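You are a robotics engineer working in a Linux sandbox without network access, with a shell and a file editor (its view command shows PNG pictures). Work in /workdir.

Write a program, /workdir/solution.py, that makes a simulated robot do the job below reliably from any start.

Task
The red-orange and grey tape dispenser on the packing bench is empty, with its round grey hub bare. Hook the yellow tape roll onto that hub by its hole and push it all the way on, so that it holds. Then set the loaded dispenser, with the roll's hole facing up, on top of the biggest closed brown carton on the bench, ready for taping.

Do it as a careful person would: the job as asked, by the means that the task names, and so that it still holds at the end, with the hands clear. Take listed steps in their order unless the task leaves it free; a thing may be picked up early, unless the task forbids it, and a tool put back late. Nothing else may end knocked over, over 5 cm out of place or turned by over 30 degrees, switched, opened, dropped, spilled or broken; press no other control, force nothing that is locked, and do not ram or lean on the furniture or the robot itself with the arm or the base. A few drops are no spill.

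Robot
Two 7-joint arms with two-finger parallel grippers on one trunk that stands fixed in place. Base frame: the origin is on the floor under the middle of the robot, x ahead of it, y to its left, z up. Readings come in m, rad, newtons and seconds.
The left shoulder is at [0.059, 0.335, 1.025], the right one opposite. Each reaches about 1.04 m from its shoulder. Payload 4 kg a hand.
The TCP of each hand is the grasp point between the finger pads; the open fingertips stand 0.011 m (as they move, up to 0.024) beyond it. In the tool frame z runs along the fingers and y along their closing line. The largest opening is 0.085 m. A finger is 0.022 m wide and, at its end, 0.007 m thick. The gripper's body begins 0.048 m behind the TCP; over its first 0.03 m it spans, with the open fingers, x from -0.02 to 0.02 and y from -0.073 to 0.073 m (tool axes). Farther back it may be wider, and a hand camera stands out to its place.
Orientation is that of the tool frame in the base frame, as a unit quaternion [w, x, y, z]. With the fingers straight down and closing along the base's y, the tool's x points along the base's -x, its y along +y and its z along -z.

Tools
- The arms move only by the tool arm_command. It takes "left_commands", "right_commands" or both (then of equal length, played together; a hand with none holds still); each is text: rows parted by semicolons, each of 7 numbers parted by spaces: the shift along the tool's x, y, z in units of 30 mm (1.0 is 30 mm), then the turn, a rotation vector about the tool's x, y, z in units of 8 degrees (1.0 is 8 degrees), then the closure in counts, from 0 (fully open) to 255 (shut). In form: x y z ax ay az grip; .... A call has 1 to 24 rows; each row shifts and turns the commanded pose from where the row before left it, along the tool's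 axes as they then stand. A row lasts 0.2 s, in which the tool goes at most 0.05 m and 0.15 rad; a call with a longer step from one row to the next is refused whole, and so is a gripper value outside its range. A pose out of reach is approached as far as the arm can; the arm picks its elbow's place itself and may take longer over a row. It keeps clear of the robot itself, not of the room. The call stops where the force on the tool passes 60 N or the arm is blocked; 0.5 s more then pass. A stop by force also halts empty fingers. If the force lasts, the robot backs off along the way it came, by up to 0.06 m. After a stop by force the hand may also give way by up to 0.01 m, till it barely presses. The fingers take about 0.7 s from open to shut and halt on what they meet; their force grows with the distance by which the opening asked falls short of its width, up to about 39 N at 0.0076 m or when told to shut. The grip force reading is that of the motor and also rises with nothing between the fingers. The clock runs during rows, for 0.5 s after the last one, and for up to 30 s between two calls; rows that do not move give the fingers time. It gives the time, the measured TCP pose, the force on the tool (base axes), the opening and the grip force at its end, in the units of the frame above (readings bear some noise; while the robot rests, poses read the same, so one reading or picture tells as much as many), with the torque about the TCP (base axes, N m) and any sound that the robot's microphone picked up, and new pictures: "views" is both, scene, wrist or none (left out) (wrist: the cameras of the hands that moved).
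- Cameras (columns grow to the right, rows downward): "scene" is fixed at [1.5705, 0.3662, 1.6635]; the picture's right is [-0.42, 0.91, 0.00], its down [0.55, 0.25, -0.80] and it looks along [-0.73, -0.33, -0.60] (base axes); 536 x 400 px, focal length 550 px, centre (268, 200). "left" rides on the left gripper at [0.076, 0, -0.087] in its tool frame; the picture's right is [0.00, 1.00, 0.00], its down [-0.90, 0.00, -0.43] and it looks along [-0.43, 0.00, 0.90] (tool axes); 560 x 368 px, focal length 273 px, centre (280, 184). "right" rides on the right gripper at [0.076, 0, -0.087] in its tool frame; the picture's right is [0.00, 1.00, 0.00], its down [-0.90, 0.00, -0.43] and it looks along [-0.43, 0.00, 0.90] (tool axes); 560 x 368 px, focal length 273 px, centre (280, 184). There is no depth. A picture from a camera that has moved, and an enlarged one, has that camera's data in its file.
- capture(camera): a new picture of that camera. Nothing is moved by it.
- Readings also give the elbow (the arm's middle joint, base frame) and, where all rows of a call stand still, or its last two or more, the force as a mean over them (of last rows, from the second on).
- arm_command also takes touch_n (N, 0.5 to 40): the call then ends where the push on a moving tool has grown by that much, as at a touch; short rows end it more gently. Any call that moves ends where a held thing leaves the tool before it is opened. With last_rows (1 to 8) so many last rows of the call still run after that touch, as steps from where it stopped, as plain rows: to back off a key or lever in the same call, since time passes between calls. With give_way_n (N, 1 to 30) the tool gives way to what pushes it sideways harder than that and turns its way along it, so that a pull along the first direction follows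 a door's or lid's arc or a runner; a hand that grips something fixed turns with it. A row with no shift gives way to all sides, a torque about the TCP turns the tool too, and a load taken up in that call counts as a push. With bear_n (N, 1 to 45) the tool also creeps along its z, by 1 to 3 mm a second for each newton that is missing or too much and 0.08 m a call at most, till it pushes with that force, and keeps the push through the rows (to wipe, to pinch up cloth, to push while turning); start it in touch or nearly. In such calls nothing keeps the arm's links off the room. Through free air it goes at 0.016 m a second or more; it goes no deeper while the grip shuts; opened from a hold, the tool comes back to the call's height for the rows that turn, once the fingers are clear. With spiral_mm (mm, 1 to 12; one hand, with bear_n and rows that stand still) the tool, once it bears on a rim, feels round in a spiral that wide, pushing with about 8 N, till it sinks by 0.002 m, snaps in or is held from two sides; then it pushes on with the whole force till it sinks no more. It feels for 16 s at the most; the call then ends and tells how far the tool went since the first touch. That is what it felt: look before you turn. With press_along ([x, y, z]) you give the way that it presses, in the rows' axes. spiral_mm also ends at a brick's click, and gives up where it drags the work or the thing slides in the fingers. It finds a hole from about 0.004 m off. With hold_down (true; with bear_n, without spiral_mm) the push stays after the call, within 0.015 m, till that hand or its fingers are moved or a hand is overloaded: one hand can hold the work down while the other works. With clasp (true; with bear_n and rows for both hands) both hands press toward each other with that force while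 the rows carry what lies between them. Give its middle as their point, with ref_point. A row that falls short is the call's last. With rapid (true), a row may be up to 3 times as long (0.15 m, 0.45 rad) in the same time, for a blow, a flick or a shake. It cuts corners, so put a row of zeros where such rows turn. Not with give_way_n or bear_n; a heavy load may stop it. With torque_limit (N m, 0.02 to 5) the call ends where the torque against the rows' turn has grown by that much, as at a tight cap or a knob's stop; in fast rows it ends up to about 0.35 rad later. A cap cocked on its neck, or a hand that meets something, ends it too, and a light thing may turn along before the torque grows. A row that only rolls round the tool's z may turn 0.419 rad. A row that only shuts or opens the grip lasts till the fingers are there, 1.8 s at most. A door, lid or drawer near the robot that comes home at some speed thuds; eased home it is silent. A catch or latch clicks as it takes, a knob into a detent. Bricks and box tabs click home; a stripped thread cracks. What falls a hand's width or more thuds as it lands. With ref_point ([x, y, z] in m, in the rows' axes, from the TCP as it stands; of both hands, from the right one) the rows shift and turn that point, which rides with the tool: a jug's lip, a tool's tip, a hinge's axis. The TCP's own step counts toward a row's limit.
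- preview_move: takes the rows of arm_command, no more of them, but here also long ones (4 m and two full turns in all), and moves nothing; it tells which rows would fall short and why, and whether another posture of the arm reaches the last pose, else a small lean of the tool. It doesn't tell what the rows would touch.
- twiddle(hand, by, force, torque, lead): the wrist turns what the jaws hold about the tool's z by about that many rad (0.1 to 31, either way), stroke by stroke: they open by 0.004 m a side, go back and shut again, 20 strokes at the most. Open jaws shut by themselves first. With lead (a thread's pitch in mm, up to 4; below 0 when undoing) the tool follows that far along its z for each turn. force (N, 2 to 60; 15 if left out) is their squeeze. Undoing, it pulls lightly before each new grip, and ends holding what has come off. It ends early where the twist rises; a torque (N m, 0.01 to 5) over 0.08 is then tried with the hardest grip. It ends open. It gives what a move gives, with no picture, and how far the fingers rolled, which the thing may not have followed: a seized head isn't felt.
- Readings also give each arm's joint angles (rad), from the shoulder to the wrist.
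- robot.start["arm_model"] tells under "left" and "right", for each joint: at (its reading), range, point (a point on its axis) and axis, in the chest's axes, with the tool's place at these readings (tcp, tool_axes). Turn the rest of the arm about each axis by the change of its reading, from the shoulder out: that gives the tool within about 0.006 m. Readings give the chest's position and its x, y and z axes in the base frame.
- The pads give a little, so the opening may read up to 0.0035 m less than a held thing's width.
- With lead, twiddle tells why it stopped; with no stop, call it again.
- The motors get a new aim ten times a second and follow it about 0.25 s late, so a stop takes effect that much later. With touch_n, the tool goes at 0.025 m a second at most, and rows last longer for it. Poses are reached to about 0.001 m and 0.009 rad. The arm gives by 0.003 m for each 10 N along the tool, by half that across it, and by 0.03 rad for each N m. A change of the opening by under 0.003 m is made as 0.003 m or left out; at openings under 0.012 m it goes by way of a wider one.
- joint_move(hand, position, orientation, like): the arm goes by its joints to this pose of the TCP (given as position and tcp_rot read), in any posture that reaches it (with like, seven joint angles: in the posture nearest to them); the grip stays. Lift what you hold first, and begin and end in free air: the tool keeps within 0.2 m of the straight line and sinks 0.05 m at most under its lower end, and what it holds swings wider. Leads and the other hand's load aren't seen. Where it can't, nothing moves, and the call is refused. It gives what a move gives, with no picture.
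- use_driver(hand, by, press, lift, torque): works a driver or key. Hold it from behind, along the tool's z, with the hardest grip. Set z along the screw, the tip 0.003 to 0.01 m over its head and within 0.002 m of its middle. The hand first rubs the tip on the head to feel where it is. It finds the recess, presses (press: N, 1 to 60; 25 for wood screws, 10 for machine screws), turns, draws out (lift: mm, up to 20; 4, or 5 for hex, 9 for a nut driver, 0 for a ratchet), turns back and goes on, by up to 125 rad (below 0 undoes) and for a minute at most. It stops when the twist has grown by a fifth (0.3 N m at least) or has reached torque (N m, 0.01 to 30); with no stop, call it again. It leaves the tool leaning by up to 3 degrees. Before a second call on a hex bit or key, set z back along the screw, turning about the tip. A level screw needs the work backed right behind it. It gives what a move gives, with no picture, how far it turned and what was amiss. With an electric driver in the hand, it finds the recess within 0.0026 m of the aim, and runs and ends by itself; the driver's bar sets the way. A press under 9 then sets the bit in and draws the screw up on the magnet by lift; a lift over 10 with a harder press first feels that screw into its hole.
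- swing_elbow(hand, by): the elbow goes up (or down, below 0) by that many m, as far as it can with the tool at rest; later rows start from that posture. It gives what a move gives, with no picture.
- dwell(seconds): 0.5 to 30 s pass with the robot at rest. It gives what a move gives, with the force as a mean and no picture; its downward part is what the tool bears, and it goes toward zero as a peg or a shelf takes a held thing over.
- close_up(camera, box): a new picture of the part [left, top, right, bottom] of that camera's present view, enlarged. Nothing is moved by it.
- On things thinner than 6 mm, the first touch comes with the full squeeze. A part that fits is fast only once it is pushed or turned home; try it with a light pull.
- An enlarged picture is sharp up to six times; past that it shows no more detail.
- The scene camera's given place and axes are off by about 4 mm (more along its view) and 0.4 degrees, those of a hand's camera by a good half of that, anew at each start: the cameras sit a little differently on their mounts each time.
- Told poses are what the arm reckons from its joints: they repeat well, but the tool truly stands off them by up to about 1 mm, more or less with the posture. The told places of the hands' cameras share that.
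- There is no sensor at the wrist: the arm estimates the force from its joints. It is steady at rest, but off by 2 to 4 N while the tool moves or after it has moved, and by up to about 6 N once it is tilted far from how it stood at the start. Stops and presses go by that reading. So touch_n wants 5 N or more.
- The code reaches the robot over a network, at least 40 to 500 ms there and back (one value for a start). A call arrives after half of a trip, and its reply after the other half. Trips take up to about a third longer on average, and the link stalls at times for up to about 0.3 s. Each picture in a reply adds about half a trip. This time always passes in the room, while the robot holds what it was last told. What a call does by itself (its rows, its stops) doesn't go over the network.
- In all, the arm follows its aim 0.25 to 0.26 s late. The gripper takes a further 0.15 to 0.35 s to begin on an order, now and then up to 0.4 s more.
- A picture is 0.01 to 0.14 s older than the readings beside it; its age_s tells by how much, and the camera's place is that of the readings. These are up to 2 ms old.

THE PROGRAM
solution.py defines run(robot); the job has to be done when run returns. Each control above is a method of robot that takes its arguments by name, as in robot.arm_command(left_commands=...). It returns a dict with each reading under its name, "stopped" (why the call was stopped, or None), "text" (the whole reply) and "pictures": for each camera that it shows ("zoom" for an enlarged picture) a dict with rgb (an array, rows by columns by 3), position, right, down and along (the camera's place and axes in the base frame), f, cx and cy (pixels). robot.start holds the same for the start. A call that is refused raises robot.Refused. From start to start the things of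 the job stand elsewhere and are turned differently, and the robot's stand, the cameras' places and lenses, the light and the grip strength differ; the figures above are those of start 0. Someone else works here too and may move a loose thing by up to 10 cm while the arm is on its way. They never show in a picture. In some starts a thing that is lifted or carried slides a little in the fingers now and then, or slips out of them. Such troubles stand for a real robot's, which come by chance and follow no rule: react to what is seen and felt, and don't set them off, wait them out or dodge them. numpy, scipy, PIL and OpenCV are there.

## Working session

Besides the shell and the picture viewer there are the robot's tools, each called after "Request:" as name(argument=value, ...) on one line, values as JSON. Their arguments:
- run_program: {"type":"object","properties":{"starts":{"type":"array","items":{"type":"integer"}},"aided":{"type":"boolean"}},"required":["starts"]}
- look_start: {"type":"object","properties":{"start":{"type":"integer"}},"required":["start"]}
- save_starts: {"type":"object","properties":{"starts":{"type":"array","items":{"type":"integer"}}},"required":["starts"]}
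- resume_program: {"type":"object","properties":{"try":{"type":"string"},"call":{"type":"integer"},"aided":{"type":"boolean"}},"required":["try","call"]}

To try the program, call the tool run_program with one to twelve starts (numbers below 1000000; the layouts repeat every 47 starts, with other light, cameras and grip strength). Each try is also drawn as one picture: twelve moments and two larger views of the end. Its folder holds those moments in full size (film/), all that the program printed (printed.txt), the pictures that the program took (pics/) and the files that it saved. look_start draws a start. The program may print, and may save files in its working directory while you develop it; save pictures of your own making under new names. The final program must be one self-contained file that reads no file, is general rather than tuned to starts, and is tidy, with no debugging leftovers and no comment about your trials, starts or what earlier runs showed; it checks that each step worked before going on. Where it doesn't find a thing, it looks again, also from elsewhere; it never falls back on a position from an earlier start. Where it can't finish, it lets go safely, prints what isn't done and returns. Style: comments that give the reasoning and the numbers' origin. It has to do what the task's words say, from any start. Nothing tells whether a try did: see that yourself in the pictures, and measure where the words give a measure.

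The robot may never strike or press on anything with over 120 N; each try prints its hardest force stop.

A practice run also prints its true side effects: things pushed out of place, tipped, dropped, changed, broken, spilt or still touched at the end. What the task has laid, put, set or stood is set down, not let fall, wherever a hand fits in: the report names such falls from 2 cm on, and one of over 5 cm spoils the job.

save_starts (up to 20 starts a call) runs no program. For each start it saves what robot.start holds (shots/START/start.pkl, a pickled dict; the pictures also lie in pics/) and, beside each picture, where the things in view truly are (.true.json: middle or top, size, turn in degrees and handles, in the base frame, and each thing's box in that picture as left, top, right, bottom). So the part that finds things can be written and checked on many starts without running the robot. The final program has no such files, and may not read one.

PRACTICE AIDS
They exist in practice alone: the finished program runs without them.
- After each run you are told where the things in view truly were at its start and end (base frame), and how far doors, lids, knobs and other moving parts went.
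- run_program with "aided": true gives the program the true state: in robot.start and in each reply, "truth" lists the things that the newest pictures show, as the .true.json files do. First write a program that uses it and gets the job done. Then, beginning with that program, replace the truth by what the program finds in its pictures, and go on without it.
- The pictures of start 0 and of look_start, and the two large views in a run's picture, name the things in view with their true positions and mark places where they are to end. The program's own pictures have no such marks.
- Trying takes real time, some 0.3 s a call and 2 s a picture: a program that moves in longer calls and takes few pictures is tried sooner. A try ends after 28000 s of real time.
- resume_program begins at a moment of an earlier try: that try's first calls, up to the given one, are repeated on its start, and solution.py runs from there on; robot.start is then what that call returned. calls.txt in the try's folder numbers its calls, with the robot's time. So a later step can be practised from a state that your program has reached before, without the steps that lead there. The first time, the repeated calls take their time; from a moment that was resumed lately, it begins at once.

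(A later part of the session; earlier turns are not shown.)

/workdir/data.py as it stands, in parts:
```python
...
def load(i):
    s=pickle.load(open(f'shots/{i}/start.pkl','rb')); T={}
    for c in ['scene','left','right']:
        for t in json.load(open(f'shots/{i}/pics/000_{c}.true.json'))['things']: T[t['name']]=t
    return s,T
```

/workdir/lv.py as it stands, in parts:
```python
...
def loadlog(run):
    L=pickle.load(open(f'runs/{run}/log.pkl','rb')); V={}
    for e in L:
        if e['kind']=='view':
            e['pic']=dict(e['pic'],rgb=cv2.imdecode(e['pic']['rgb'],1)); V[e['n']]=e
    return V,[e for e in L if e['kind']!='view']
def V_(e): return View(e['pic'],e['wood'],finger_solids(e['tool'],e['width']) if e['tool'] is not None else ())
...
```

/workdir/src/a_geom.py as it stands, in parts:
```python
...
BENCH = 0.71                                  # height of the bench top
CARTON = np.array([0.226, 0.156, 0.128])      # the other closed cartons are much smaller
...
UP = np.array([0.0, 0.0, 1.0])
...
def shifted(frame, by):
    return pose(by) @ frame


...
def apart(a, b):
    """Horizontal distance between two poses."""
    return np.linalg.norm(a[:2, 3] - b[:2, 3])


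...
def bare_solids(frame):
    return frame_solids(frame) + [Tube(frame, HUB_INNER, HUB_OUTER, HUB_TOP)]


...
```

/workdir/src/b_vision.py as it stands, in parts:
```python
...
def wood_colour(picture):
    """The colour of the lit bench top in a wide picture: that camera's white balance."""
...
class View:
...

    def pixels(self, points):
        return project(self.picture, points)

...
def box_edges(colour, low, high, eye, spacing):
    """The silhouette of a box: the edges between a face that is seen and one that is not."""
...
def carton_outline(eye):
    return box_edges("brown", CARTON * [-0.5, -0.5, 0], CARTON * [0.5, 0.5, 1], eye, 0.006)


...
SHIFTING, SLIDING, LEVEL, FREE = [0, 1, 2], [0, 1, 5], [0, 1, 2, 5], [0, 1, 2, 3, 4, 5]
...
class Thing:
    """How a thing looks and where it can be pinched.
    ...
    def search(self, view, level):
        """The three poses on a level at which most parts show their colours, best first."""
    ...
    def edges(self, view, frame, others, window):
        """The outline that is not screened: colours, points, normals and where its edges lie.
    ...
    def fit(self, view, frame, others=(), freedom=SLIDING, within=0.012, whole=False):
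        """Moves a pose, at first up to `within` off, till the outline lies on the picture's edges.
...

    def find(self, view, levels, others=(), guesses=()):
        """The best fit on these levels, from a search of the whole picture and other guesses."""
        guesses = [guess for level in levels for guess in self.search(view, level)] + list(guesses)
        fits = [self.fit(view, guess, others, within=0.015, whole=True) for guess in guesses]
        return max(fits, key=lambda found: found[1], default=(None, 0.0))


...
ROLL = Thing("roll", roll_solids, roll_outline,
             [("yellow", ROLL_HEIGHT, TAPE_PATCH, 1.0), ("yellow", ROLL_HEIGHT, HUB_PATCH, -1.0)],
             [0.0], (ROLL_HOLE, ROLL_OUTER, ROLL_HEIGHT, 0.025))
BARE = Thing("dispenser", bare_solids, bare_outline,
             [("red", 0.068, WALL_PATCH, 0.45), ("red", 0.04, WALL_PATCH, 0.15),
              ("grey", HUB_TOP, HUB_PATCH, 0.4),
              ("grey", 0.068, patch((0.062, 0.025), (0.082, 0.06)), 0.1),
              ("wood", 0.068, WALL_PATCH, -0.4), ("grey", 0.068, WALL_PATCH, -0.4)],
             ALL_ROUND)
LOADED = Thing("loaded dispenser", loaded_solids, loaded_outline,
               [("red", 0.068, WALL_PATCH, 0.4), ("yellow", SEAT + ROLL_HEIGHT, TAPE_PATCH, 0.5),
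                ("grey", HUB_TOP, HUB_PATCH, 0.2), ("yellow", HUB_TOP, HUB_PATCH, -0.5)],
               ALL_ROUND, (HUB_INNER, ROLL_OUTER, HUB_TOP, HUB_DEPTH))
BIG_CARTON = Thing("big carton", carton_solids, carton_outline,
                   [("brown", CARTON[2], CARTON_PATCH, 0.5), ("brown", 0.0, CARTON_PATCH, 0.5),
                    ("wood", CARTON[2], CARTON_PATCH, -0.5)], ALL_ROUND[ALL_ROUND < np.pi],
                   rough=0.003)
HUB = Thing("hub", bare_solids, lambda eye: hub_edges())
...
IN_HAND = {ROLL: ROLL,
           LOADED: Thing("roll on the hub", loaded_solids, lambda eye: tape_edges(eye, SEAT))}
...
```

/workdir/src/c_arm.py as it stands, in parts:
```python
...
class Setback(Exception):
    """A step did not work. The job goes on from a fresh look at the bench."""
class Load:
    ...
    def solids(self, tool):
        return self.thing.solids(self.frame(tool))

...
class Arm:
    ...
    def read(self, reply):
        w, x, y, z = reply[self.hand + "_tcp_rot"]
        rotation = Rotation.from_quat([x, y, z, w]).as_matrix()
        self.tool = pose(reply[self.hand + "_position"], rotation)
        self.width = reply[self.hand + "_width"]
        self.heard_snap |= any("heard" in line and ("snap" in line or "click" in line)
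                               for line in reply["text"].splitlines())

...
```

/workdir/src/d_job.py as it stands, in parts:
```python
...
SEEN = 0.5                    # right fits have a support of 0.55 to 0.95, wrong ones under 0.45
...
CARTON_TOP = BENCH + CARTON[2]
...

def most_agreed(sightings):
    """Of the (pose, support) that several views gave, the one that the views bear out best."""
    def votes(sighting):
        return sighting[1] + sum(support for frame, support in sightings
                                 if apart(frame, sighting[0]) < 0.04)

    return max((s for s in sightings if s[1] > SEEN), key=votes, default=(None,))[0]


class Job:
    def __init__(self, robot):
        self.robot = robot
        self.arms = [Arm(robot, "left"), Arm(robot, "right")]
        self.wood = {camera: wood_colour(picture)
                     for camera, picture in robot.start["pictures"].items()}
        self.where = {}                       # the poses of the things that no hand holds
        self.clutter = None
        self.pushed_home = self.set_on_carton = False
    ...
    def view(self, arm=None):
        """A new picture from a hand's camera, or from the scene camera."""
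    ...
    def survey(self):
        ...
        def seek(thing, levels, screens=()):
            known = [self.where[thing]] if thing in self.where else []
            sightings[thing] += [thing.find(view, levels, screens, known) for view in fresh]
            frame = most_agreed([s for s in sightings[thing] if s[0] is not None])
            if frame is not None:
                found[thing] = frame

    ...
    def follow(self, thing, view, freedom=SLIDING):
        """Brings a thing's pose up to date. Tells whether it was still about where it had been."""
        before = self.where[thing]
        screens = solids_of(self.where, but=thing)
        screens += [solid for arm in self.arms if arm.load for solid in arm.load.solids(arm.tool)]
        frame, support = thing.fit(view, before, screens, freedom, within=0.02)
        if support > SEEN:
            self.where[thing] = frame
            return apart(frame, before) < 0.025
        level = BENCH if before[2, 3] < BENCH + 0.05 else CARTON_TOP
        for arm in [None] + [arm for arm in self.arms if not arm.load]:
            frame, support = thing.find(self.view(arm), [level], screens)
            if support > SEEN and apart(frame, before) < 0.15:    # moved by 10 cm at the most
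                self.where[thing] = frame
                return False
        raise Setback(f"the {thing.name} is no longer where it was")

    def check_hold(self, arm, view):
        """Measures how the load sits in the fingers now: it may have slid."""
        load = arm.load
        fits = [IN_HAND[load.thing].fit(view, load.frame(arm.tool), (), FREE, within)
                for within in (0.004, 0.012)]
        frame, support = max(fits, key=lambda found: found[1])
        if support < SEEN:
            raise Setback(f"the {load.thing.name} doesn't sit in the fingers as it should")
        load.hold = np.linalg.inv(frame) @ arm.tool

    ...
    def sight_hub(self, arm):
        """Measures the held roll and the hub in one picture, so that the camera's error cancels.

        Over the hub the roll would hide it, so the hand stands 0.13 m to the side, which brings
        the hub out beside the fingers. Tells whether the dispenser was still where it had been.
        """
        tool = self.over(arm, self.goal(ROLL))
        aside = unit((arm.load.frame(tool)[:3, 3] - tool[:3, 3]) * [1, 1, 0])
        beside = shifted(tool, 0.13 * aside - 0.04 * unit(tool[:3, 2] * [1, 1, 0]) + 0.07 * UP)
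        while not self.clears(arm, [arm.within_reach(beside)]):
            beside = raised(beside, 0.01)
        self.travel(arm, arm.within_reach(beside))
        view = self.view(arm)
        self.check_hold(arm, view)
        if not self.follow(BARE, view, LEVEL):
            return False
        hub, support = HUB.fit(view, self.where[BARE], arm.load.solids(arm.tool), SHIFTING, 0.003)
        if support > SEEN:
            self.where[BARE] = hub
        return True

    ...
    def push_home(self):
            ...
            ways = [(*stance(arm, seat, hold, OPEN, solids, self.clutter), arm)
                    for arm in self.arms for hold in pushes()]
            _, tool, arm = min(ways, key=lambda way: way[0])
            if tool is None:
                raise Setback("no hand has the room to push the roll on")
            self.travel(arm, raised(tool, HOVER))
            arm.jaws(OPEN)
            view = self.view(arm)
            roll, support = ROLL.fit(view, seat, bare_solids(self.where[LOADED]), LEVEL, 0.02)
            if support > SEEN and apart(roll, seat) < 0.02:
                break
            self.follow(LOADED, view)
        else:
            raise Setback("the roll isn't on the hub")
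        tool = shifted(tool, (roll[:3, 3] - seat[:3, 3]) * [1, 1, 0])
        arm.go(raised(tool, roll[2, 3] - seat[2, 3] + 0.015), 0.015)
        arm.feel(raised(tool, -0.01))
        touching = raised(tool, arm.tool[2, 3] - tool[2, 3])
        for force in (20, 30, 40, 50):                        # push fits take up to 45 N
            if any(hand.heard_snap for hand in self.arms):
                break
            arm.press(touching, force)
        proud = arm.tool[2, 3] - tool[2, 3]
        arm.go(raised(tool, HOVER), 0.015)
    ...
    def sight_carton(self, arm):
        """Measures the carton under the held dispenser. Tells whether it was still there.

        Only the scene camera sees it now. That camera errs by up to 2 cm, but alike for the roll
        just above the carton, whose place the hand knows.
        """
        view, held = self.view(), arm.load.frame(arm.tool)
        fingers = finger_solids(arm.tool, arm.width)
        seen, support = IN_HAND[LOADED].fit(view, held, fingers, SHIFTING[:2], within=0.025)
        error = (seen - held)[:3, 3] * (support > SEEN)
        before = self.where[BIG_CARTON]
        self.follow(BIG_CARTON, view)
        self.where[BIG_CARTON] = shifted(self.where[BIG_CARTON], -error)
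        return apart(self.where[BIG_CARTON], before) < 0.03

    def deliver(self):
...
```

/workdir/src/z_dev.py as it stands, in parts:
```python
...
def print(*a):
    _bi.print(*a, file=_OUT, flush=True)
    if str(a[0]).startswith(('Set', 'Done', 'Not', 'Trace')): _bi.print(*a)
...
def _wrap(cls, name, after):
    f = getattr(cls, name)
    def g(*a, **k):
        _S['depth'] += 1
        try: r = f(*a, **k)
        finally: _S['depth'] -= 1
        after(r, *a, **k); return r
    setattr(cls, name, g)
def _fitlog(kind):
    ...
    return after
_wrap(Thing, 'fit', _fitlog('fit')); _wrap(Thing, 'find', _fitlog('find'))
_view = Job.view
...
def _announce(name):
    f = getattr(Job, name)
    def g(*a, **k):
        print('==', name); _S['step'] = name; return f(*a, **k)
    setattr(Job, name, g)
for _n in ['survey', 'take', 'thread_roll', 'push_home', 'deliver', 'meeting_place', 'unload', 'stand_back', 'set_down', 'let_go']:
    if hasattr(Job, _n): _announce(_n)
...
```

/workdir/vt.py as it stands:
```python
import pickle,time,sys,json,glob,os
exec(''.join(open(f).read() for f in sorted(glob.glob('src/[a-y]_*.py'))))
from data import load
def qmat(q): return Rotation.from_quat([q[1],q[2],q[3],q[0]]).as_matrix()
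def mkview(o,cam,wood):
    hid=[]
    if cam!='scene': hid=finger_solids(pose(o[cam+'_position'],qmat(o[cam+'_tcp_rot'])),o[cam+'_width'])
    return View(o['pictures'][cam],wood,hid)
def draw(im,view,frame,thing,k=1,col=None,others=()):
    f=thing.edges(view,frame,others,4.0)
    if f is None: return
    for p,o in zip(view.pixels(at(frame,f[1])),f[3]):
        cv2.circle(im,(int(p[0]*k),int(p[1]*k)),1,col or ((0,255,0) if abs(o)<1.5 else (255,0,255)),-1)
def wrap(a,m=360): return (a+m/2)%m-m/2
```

View /workdir/v/s.png

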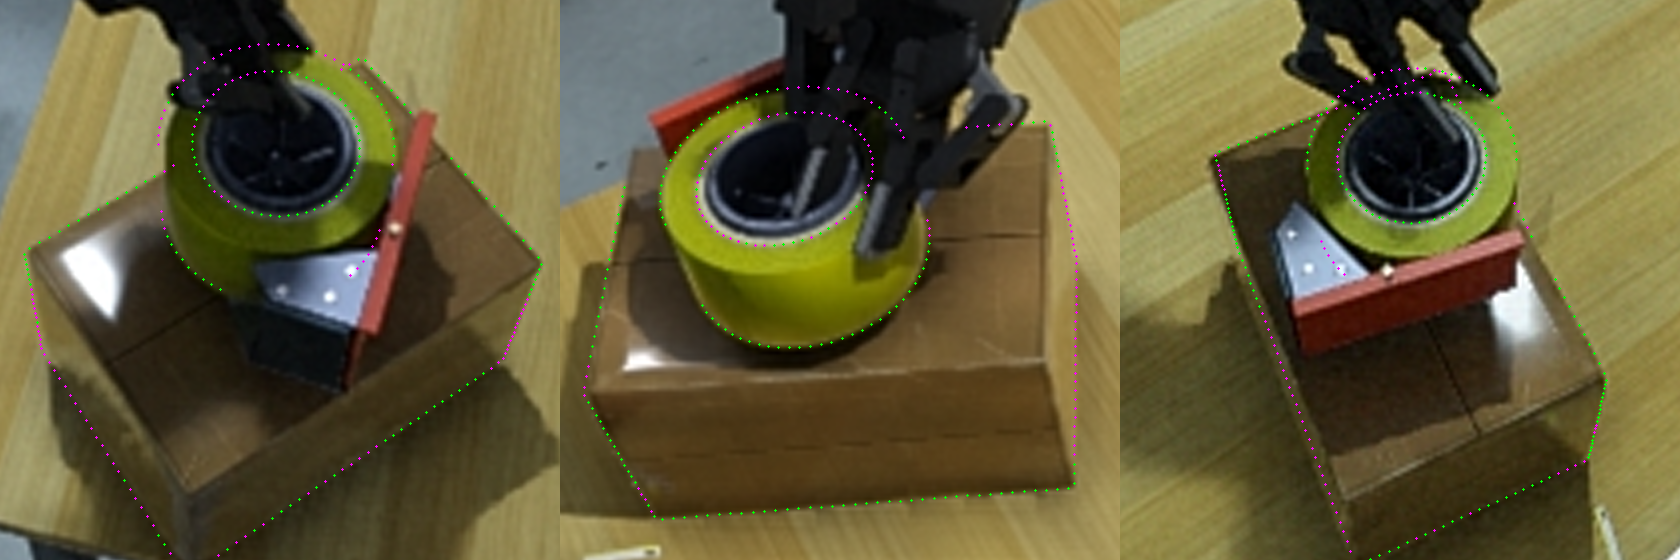

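```bash
cd /workdir && cat t1.py; cat data.py; ls shots | wc -l; sed -n 1,40p t3.py
```

```text
exec(open('vt.py').read())
for i in range(int(sys.argv[1]),47,2):
    s,T=load(i); out=f'{i:2d}'; t0=time.time()
    for cam in ['scene','left','right']:
        v=mkview(s,cam,wood_colour(s['pictures'][cam])); out+=' ||'
        for th,n,m in [(ROLL,'wide tape roll',0),(BARE,'dispenser hub',360),(BIG_CARTON,'big carton',180)]:
            F,q=th.find(v,[BENCH])
            if F is None: out+='|      -      '; continue
            e=np.linalg.norm(F[:2,3]-T[n]['centre'][:2])*1000 if n in T else -1
            y=wrap(yaw_of(F)/DEG-T['tape dispenser' if m==360 else n]['yaw'],m) if m else 0
            out+=f'|{e:4.0f}{y:4.0f} {q:.2f}'
        F,q=LOADED.find(v,[BENCH]); out+=f'|{q:.2f}'
    print(out,f'{time.time()-t0:.1f}s')
import pickle,json,numpy as np
def load(i):
    s=pickle.load(open(f'shots/{i}/start.pkl','rb')); T={}
    for c in ['scene','left','right']:
        for t in json.load(open(f'shots/{i}/pics/000_{c}.true.json'))['things']: T[t['name']]=t
    return s,T
50
exec(open('vt.py').read())
class R: pass
for i in range(int(sys.argv[1]),47,2):
    s,T=load(i); r=R(); r.start=s; j=Job(r); t0=time.time()
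    V=[mkview(s,c,j.wood[c]) for c in ['scene','left','right']]
    roll=max((ROLL.find(v,[BENCH]) for v in V),key=lambda f:f[1])[0]
    j.where={ROLL:roll,BARE:flat_pose(*T['dispenser hub']['centre'][:2],BENCH,T['tape dispenser']['yaw']*DEG),BIG_CARTON:flat_pose(*T['big carton']['centre'][:2],BENCH,T['big carton']['yaw']*DEG)}
    j.clutter=Clutter(V,solids_of(j.where)); t0=time.time()
    out=f'{i:2d} h{j.where[BARE][:2,3].round(2)} c{j.where[BIG_CARTON][:2,3].round(2)}'
    for w,th in [(j.where,ROLL),({LOADED:j.where[BARE],BIG_CARTON:j.where[BIG_CARTON]},LOADED)]:
        j.where=w; g=j.goal(th)
        p=j.plan(th,w[th],g,j.ways(th))
        if p is None:
            try: out+=f' | meet {j.meeting_place(th,g)[:2,3].round(2)}'
            except Setback: out+=' | NONE'
            continue
        e2,t2=j.placing(p,th,g)
        d=lambda t: apart(p.arm.within_reach(t,th),t)*1000
        out+=f' | {p.arm.hand[0]} l{np.arccos(-p.tool[2,2])/DEG:.0f} e{p.effort:.1f}'+(f' draw {d(p.tool):.0f}' if d(p.tool) else '')+(f' off {d(t2):.0f}' if d(t2) else '')
    print(out,f'{time.time()-t0:.0f}s')
```

Request:
save_starts(starts=[100,101,102,103,104,105,106,107,108,109,110,111,112,113,114,115,116,117,118,119])

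```text
shots/100: start.pkl, pics/000_scene.true.json, pics/000_right.true.json, pics/000_left.true.json
shots/101: start.pkl, pics/000_scene.true.json, pics/000_right.true.json, pics/000_left.true.json
shots/102: start.pkl, pics/000_scene.true.json, pics/000_right.true.json, pics/000_left.true.json
shots/103: start.pkl, pics/000_scene.true.json, pics/000_right.true.json, pics/000_left.true.json
shots/104: start.pkl, pics/000_scene.true.json, pics/000_right.true.json, pics/000_left.true.json
shots/105: start.pkl, pics/000_scene.true.json, pics/000_right.true.json, pics/000_left.true.json
shots/106: start.pkl, pics/000_scene.true.json, pics/000_right.true.json, pics/000_left.true.json
shots/107: start.pkl, pics/000_scene.true.json, pics/000_right.true.json, pics/000_left.true.json
shots/108: start.pkl, pics/000_scene.true.json, pics/000_right.true.json, pics/000_left.true.json
shots/109: start.pkl, pics/000_scene.true.json, pics/000_right.true.json, pics/000_left.true.json
shots/110: start.pkl, pics/000_scene.true.json, pics/000_right.true.json, pics/000_left.true.json
shots/111: start.pkl, pics/000_scene.true.json, pics/000_right.true.json, pics/000_left.true.json
shots/112: start.pkl, pics/000_scene.true.json, pics/000_right.true.json, pics/000_left.true.json
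shots/113: start.pkl, pics/000_scene.true.json, pics/000_right.true.json, pics/000_left.true.json
shots/114: start.pkl, pics/000_scene.true.json, pics/000_right.true.json, pics/000_left.true.json
shots/115: start.pkl, pics/000_scene.true.json, pics/000_right.true.json, pics/000_left.true.json
shots/116: start.pkl, pics/000_scene.true.json, pics/000_right.true.json, pics/000_left.true.json
shots/117: start.pkl, pics/000_scene.true.json, pics/000_right.true.json, pics/000_left.true.json
shots/118: start.pkl, pics/000_scene.true.json, pics/000_right.true.json, pics/000_left.true.json
shots/119: start.pkl, pics/000_scene.true.json, pics/000_right.true.json, pics/000_left.true.json
```

Request:
save_starts(starts=[120,121,122,123,124,125,126,127,128,129,130,131,132,133,134,135,136,137,138,139])

```text
shots/120: start.pkl, pics/000_scene.true.json, pics/000_right.true.json, pics/000_left.true.json
shots/121: start.pkl, pics/000_scene.true.json, pics/000_right.true.json, pics/000_left.true.json
shots/122: start.pkl, pics/000_scene.true.json, pics/000_right.true.json, pics/000_left.true.json
shots/123: start.pkl, pics/000_scene.true.json, pics/000_right.true.json, pics/000_left.true.json
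shots/124: start.pkl, pics/000_scene.true.json, pics/000_right.true.json, pics/000_left.true.json
shots/125: start.pkl, pics/000_scene.true.json, pics/000_right.true.json, pics/000_left.true.json
shots/126: start.pkl, pics/000_scene.true.json, pics/000_right.true.json, pics/000_left.true.json
shots/127: start.pkl, pics/000_scene.true.json, pics/000_right.true.json, pics/000_left.true.json
shots/128: start.pkl, pics/000_scene.true.json, pics/000_right.true.json, pics/000_left.true.json
shots/129: start.pkl, pics/000_scene.true.json, pics/000_right.true.json, pics/000_left.true.json
shots/130: start.pkl, pics/000_scene.true.json, pics/000_right.true.json, pics/000_left.true.json
shots/131: start.pkl, pics/000_scene.true.json, pics/000_right.true.json, pics/000_left.true.json
shots/132: start.pkl, pics/000_scene.true.json, pics/000_right.true.json, pics/000_left.true.json
shots/133: start.pkl, pics/000_scene.true.json, pics/000_right.true.json, pics/000_left.true.json
shots/134: start.pkl, pics/000_scene.true.json, pics/000_right.true.json, pics/000_left.true.json
shots/135: start.pkl, pics/000_scene.true.json, pics/000_right.true.json, pics/000_left.true.json
shots/136: start.pkl, pics/000_scene.true.json, pics/000_right.true.json, pics/000_left.true.json
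shots/137: start.pkl, pics/000_scene.true.json, pics/000_right.true.json, pics/000_left.true.json
shots/138: start.pkl, pics/000_scene.true.json, pics/000_right.true.json, pics/000_left.true.json
shots/139: start.pkl, pics/000_scene.true.json, pics/000_right.true.json, pics/000_left.true.json
```

```bash
cd /workdir && cat > t8.py <<'EOF'
exec(open('vt.py').read())
def creased(eye):
    low,high=CARTON*[-0.5,-0.5,0],CARTON*[0.5,0.5,1]
    lid=[("any",)+e[1:] for e in box_edges("any",low*[1,1,0]+[0,0,CARTON[2]-1e-4],high,np.array([0,0,9.]),0.006)]
    return carton_outline(eye)+lid
C2=Thing("big carton", carton_solids, creased, BIG_CARTON.parts, BIG_CARTON.yaws, rough=0.003)
ids=sorted(int(d) for d in os.listdir('shots'))[int(sys.argv[1])::2]
R=[]
for i in ids:
    s,T=load(i)
    for cam in ['scene','left','right']:
        w=wood_colour(s['pictures'][cam])
        if w is None: continue
        v=mkview(s,cam,w)
        for g in BIG_CARTON.search(v,BENCH):
            row=[i,cam]
            for th in (BIG_CARTON,C2):
                F,q=th.fit(v,g,(),within=0.015,whole=True)
                row+=[np.linalg.norm(F[:2,3]-T['big carton']['centre'][:2])*1000,q]
            R.append(row)
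pickle.dump(R,open(f'v/t8_{sys.argv[1]}.pkl','wb'))
EOF
(python3 t8.py 0 & python3 t8.py 1; wait); python3 - <<'EOF'
import pickle,numpy as np
R=sum([pickle.load(open(f'/workdir/v/t8_{k}.pkl','rb')) for k in (0,1)],[])
for cam in ('scene','left','right'):
    for k in (2,4):
        t=sorted(r[k+1] for r in R if r[1]==cam and r[k]<25); f=sorted(r[k+1] for r in R if r[1]==cam and r[k]>=25)
        e=[r[k] for r in R if r[1]==cam and r[k]<25]
        print(cam,k,len(t),'true lowest',np.round(t[:6],2),'false highest',np.round(f[-6:],2),'err',np.round(np.median(e),1) if e else '')
EOF
```

```text
scene 2 105 true lowest [0.17 0.27 0.31 0.37 0.42 0.51] false highest [0.53 0.53 0.54 0.6  0.6  0.61] err 7.5
scene 4 90 true lowest [0.67 0.7  0.71 0.72 0.72 0.75] false highest [0.57 0.58 0.58 0.61 0.62 0.63] err 6.4
left 2 9 true lowest [0.02 0.06 0.06 0.11 0.18 0.19] false highest [0.23 0.26 0.26 0.27 0.27 0.29] err 17.8
left 4 8 true lowest [0.09 0.09 0.1  0.13 0.22 0.23] false highest [0.2  0.21 0.22 0.22 0.26 0.31] err 10.4
right 2 85 true lowest [0.04 0.05 0.06 0.07 0.07 0.1 ] false highest [0.43 0.43 0.44 0.44 0.47 0.65] err 3.7
right 4 70 true lowest [0.05 0.07 0.07 0.07 0.08 0.12] false highest [0.52 0.53 0.54 0.54 0.55 0.57] err 3.3
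```

```bash
cd /workdir && python3 - <<'EOF'
import pickle,numpy as np
R=sum([pickle.load(open(f'/workdir/v/t8_{k}.pkl','rb')) for k in (0,1)],[])
for k in (2,4):
    M=[]
    for i in sorted({r[0] for r in R}):
        rs=[r for r in R if r[0]==i and r[1]=='scene']
        t=max([r[k+1] for r in rs if r[k]<25],default=0); f=max([(r[k+1],r[k]) for r in rs if r[k]>=25],default=(0,0))
        M.append((round(t-f[0],2),i,round(t,2),round(f[0],2),round(f[1])))
    print(k,[tuple(map(float,m)) for m in sorted(M)[:8]], sorted(float(m[2]) for m in M)[:8])
    print('  false far', sorted((round(float(r[k+1]),2),r[0],r[1],round(r[k])) for r in R if r[k]>25)[-12:])
EOF
```

```text
2 [(0.2, 131.0, 0.82, 0.61, 650.0), (0.21, 43.0, 0.67, 0.46, 820.0), (0.22, 124.0, 0.54, 0.32, 748.0), (0.26, 34.0, 0.73, 0.47, 769.0), (0.27, 3.0, 0.58, 0.3, 777.0), (0.27, 20.0, 0.7, 0.43, 797.0), (0.27, 135.0, 0.65, 0.38, 751.0), (0.3, 6.0, 0.65, 0.36, 82.0)] [0.54, 0.54, 0.58, 0.62, 0.64, 0.65, 0.65, 0.67]
  false far [(0.46, 43, 'scene', 820), (0.47, 19, 'right', 45), (0.47, 34, 'scene', 769), (0.49, 28, 'scene', 672), (0.51, 49, 'scene', 37), (0.53, 39, 'scene', 28), (0.53, 121, 'scene', 664), (0.54, 39, 'scene', 52), (0.6, 121, 'scene', 724), (0.6, 128, 'scene', 42), (0.61, 131, 'scene', 650), (0.65, 113, 'right', 34)]
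4 [(0.17, 4.0, 0.76, 0.58, 47.0), (0.27, 5.0, 0.78, 0.51, 41.0), (0.27, 124.0, 0.7, 0.44, 748.0), (0.28, 25.0, 0.76, 0.48, 55.0), (0.28, 49.0, 0.89, 0.61, 68.0), (0.28, 101.0, 0.89, 0.62, 64.0), (0.29, 6.0, 0.67, 0.38, 49.0), (0.29, 26.0, 0.78, 0.48, 62.0)] [0.67, 0.7, 0.71, 0.72, 0.72, 0.75, 0.76, 0.76]
  false far [(0.55, 39, 'scene', 39), (0.55, 43, 'right', 67), (0.55, 104, 'scene', 63), (0.55, 131, 'scene', 650), (0.56, 2, 'scene', 54), (0.57, 47, 'scene', 64), (0.57, 113, 'right', 44), (0.58, 2, 'scene', 67), (0.58, 4, 'scene', 47), (0.61, 49, 'scene', 68), (0.62, 101, 'scene', 64), (0.63, 128, 'scene', 76)]
```

```bash
cd /workdir && python3 - <<'EOF'
def sub(p,pairs):
    s=open(p).read()
    for a,b in pairs:
        assert s.count(a)==1,(p,a,s.count(a)); s=s.replace(a,b)
    open(p,'w').write(s)
sub('src/b_vision.py',[
('''    return box_edges("brown", CARTON * [-0.5, -0.5, 0], CARTON * [0.5, 0.5, 1], eye, 0.006)
''','''    """Its glossy sides may mirror the wood, so the four edges of its top count as well."""
    corners = CARTON * [-0.5, -0.5, 0], CARTON * [0.5, 0.5, 1]
    return box_edges("brown", *corners, eye, 0.006) + box_edges("any", *corners, UP, 0.006)
'''),
('''    def find(self, view, levels, others=(), guesses=()):
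        """The best fit on these levels, from a search of the whole picture and other guesses."""
        guesses = [guess for level in levels for guess in self.search(view, level)] + list(guesses)
        fits = [self.fit(view, guess, others, within=0.015, whole=True) for guess in guesses]
''','''    def refit(self, view, frame, others, freedom, within):
        """The better of a wide and a narrow fit: a wide one may be led astray by other edges."""
        fits = [self.fit(view, frame, others, freedom, reach) for reach in (within / 3, within)]
        return max(fits, key=lambda found: found[1])

    def find(self, view, level, others=(), guesses=()):
        """The best fit on a level, from a search of the whole picture and from other guesses."""
        guesses = self.search(view, level) + list(guesses)
        fits = [self.fit(view, guess, others, within=0.015, whole=True) for guess in guesses]
'''),
('''    def pixels(self, points):
''','''    def shift_camera(self, by):
        self.eye = self.eye + by
        self.picture = {**self.picture, "position": self.eye}

    def pixels(self, points):
''')])
s=open('src/d_job.py').read()
sub('src/d_job.py',[
(s[s.index("def most_agreed"):s.index("class Job:")],'''def level_of(frame):
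    return BENCH if frame[2, 3] < BENCH + CARTON[2] / 2 else CARTON_TOP


def most_agreed(sightings, expected):
    """Of the (pose, support) that several views gave, the one that the views bear out best.

    One camera can hardly tell a thing on the carton from one farther off on the bench, so the
    poses at which the thing is expected count for half a sighting.
    """
    def votes(sighting):
        return sighting[1] + sum(support for frame, support in voters
                                 if np.linalg.norm((frame - sighting[0])[:3, 3]) < 0.04)

    voters = [s for s in sightings if s[0] is not None] + [(frame, 0.4) for frame in expected]
    return max((s for s in sightings if s[1] > SEEN), key=votes, default=(None,))[0]


'''),
('''            sightings[thing] += [thing.find(view, levels, screens, known) for view in fresh]
            frame = most_agreed([s for s in sightings[thing] if s[0] is not None])
''','''            for level in levels:
                guesses = [frame for frame in known if level_of(frame) == level]
                sightings[thing] += [thing.find(view, level, screens, guesses) for view in fresh]
            frame = most_agreed(sightings[thing], known)
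'''),
(s[s.index("        frame, support = thing.fit(view, before, screens, freedom, within=0.02)"):s.index("        raise Setback(f\"the {thing.name} is no longer")],
'''        frame, support = thing.refit(view, before, screens, freedom, 0.02)
        if support > SEEN:
            self.where[thing] = frame
            return apart(frame, before) < 0.025
        for arm in [None] + [arm for arm in self.arms if not arm.load]:
            frame, support = thing.find(self.view(arm), level_of(before), screens, [before])
            if support > SEEN and apart(frame, before) < 0.02:    # within a far camera's error
                return True
            if support > SEEN and apart(frame, before) < 0.15:    # moved by 10 cm at the most
                self.where[thing] = frame
                return False
'''),
('''        fits = [IN_HAND[load.thing].fit(view, load.frame(arm.tool), (), FREE, within)
                for within in (0.004, 0.012)]
        frame, support = max(fits, key=lambda found: found[1])
''','''        frame, support = IN_HAND[load.thing].refit(view, load.frame(arm.tool), (), FREE, 0.012)
'''),
('''        hub, support = HUB.fit(view, self.where[BARE], arm.load.solids(arm.tool), SHIFTING, 0.003)
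''','''        hub, support = HUB.refit(view, self.where[BARE], arm.load.solids(arm.tool), SHIFTING, 0.009)
'''),
('''            roll, support = ROLL.fit(view, seat, bare_solids(self.where[LOADED]), LEVEL, 0.02)
''','''            roll, support = ROLL.refit(view, seat, bare_solids(self.where[LOADED]), LEVEL, 0.02)
'''),
('''        tool = shifted(tool, (roll[:3, 3] - seat[:3, 3]) * [1, 1, 0])
''','''        off = (roll - seat)[:3, 3] * [1, 1, 0]
        tool, self.where[LOADED] = shifted(tool, off), shifted(self.where[LOADED], off)
'''),
('''        error = (seen - held)[:3, 3] * (support > SEEN)
        before = self.where[BIG_CARTON]
        self.follow(BIG_CARTON, view)
        self.where[BIG_CARTON] = shifted(self.where[BIG_CARTON], -error)
        return apart(self.where[BIG_CARTON], before) < 0.03
''','''        if support > SEEN:
            view.shift_camera((held - seen)[:3, 3])
        return self.follow(BIG_CARTON, view)
'''),
])
sub('src/z_dev.py',[("    setattr(Job, name, g)\nfor _n","    g.__name__ = name; setattr(Job, name, g)\nfor _n"),
("_wrap(Thing, 'fit', _fitlog('fit'));","_wrap(Thing, 'fit', _fitlog('fit')); _wrap(Thing, 'refit', _fitlog('fit'));")])
EOF
sed -i 's/find(v,\[BENCH\])/find(v,BENCH)/g' t1.py t3.py; ./mk.sh; cat > t9.py <<'EOF'
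exec(open('lv.py').read())
V,F=loadlog('020_start62'); e=V[31]; v=V_(e)
print(LOADED.refit(v,e['where']['loaded dispenser'],(),SLIDING,0.02))
EOF
python3 t9.py
```

```text
1255 solution.py
(array([[-0.9526893 ,  0.30394587,  0.        ,  0.64266743],
       [-0.30394587, -0.9526893 ,  0.        ,  0.15316763],
       [ 0.        ,  0.        ,  1.        ,  0.71      ],
       [ 0.        ,  0.        ,  0.        ,  1.        ]]), np.float64(0.8476190476190476))
```

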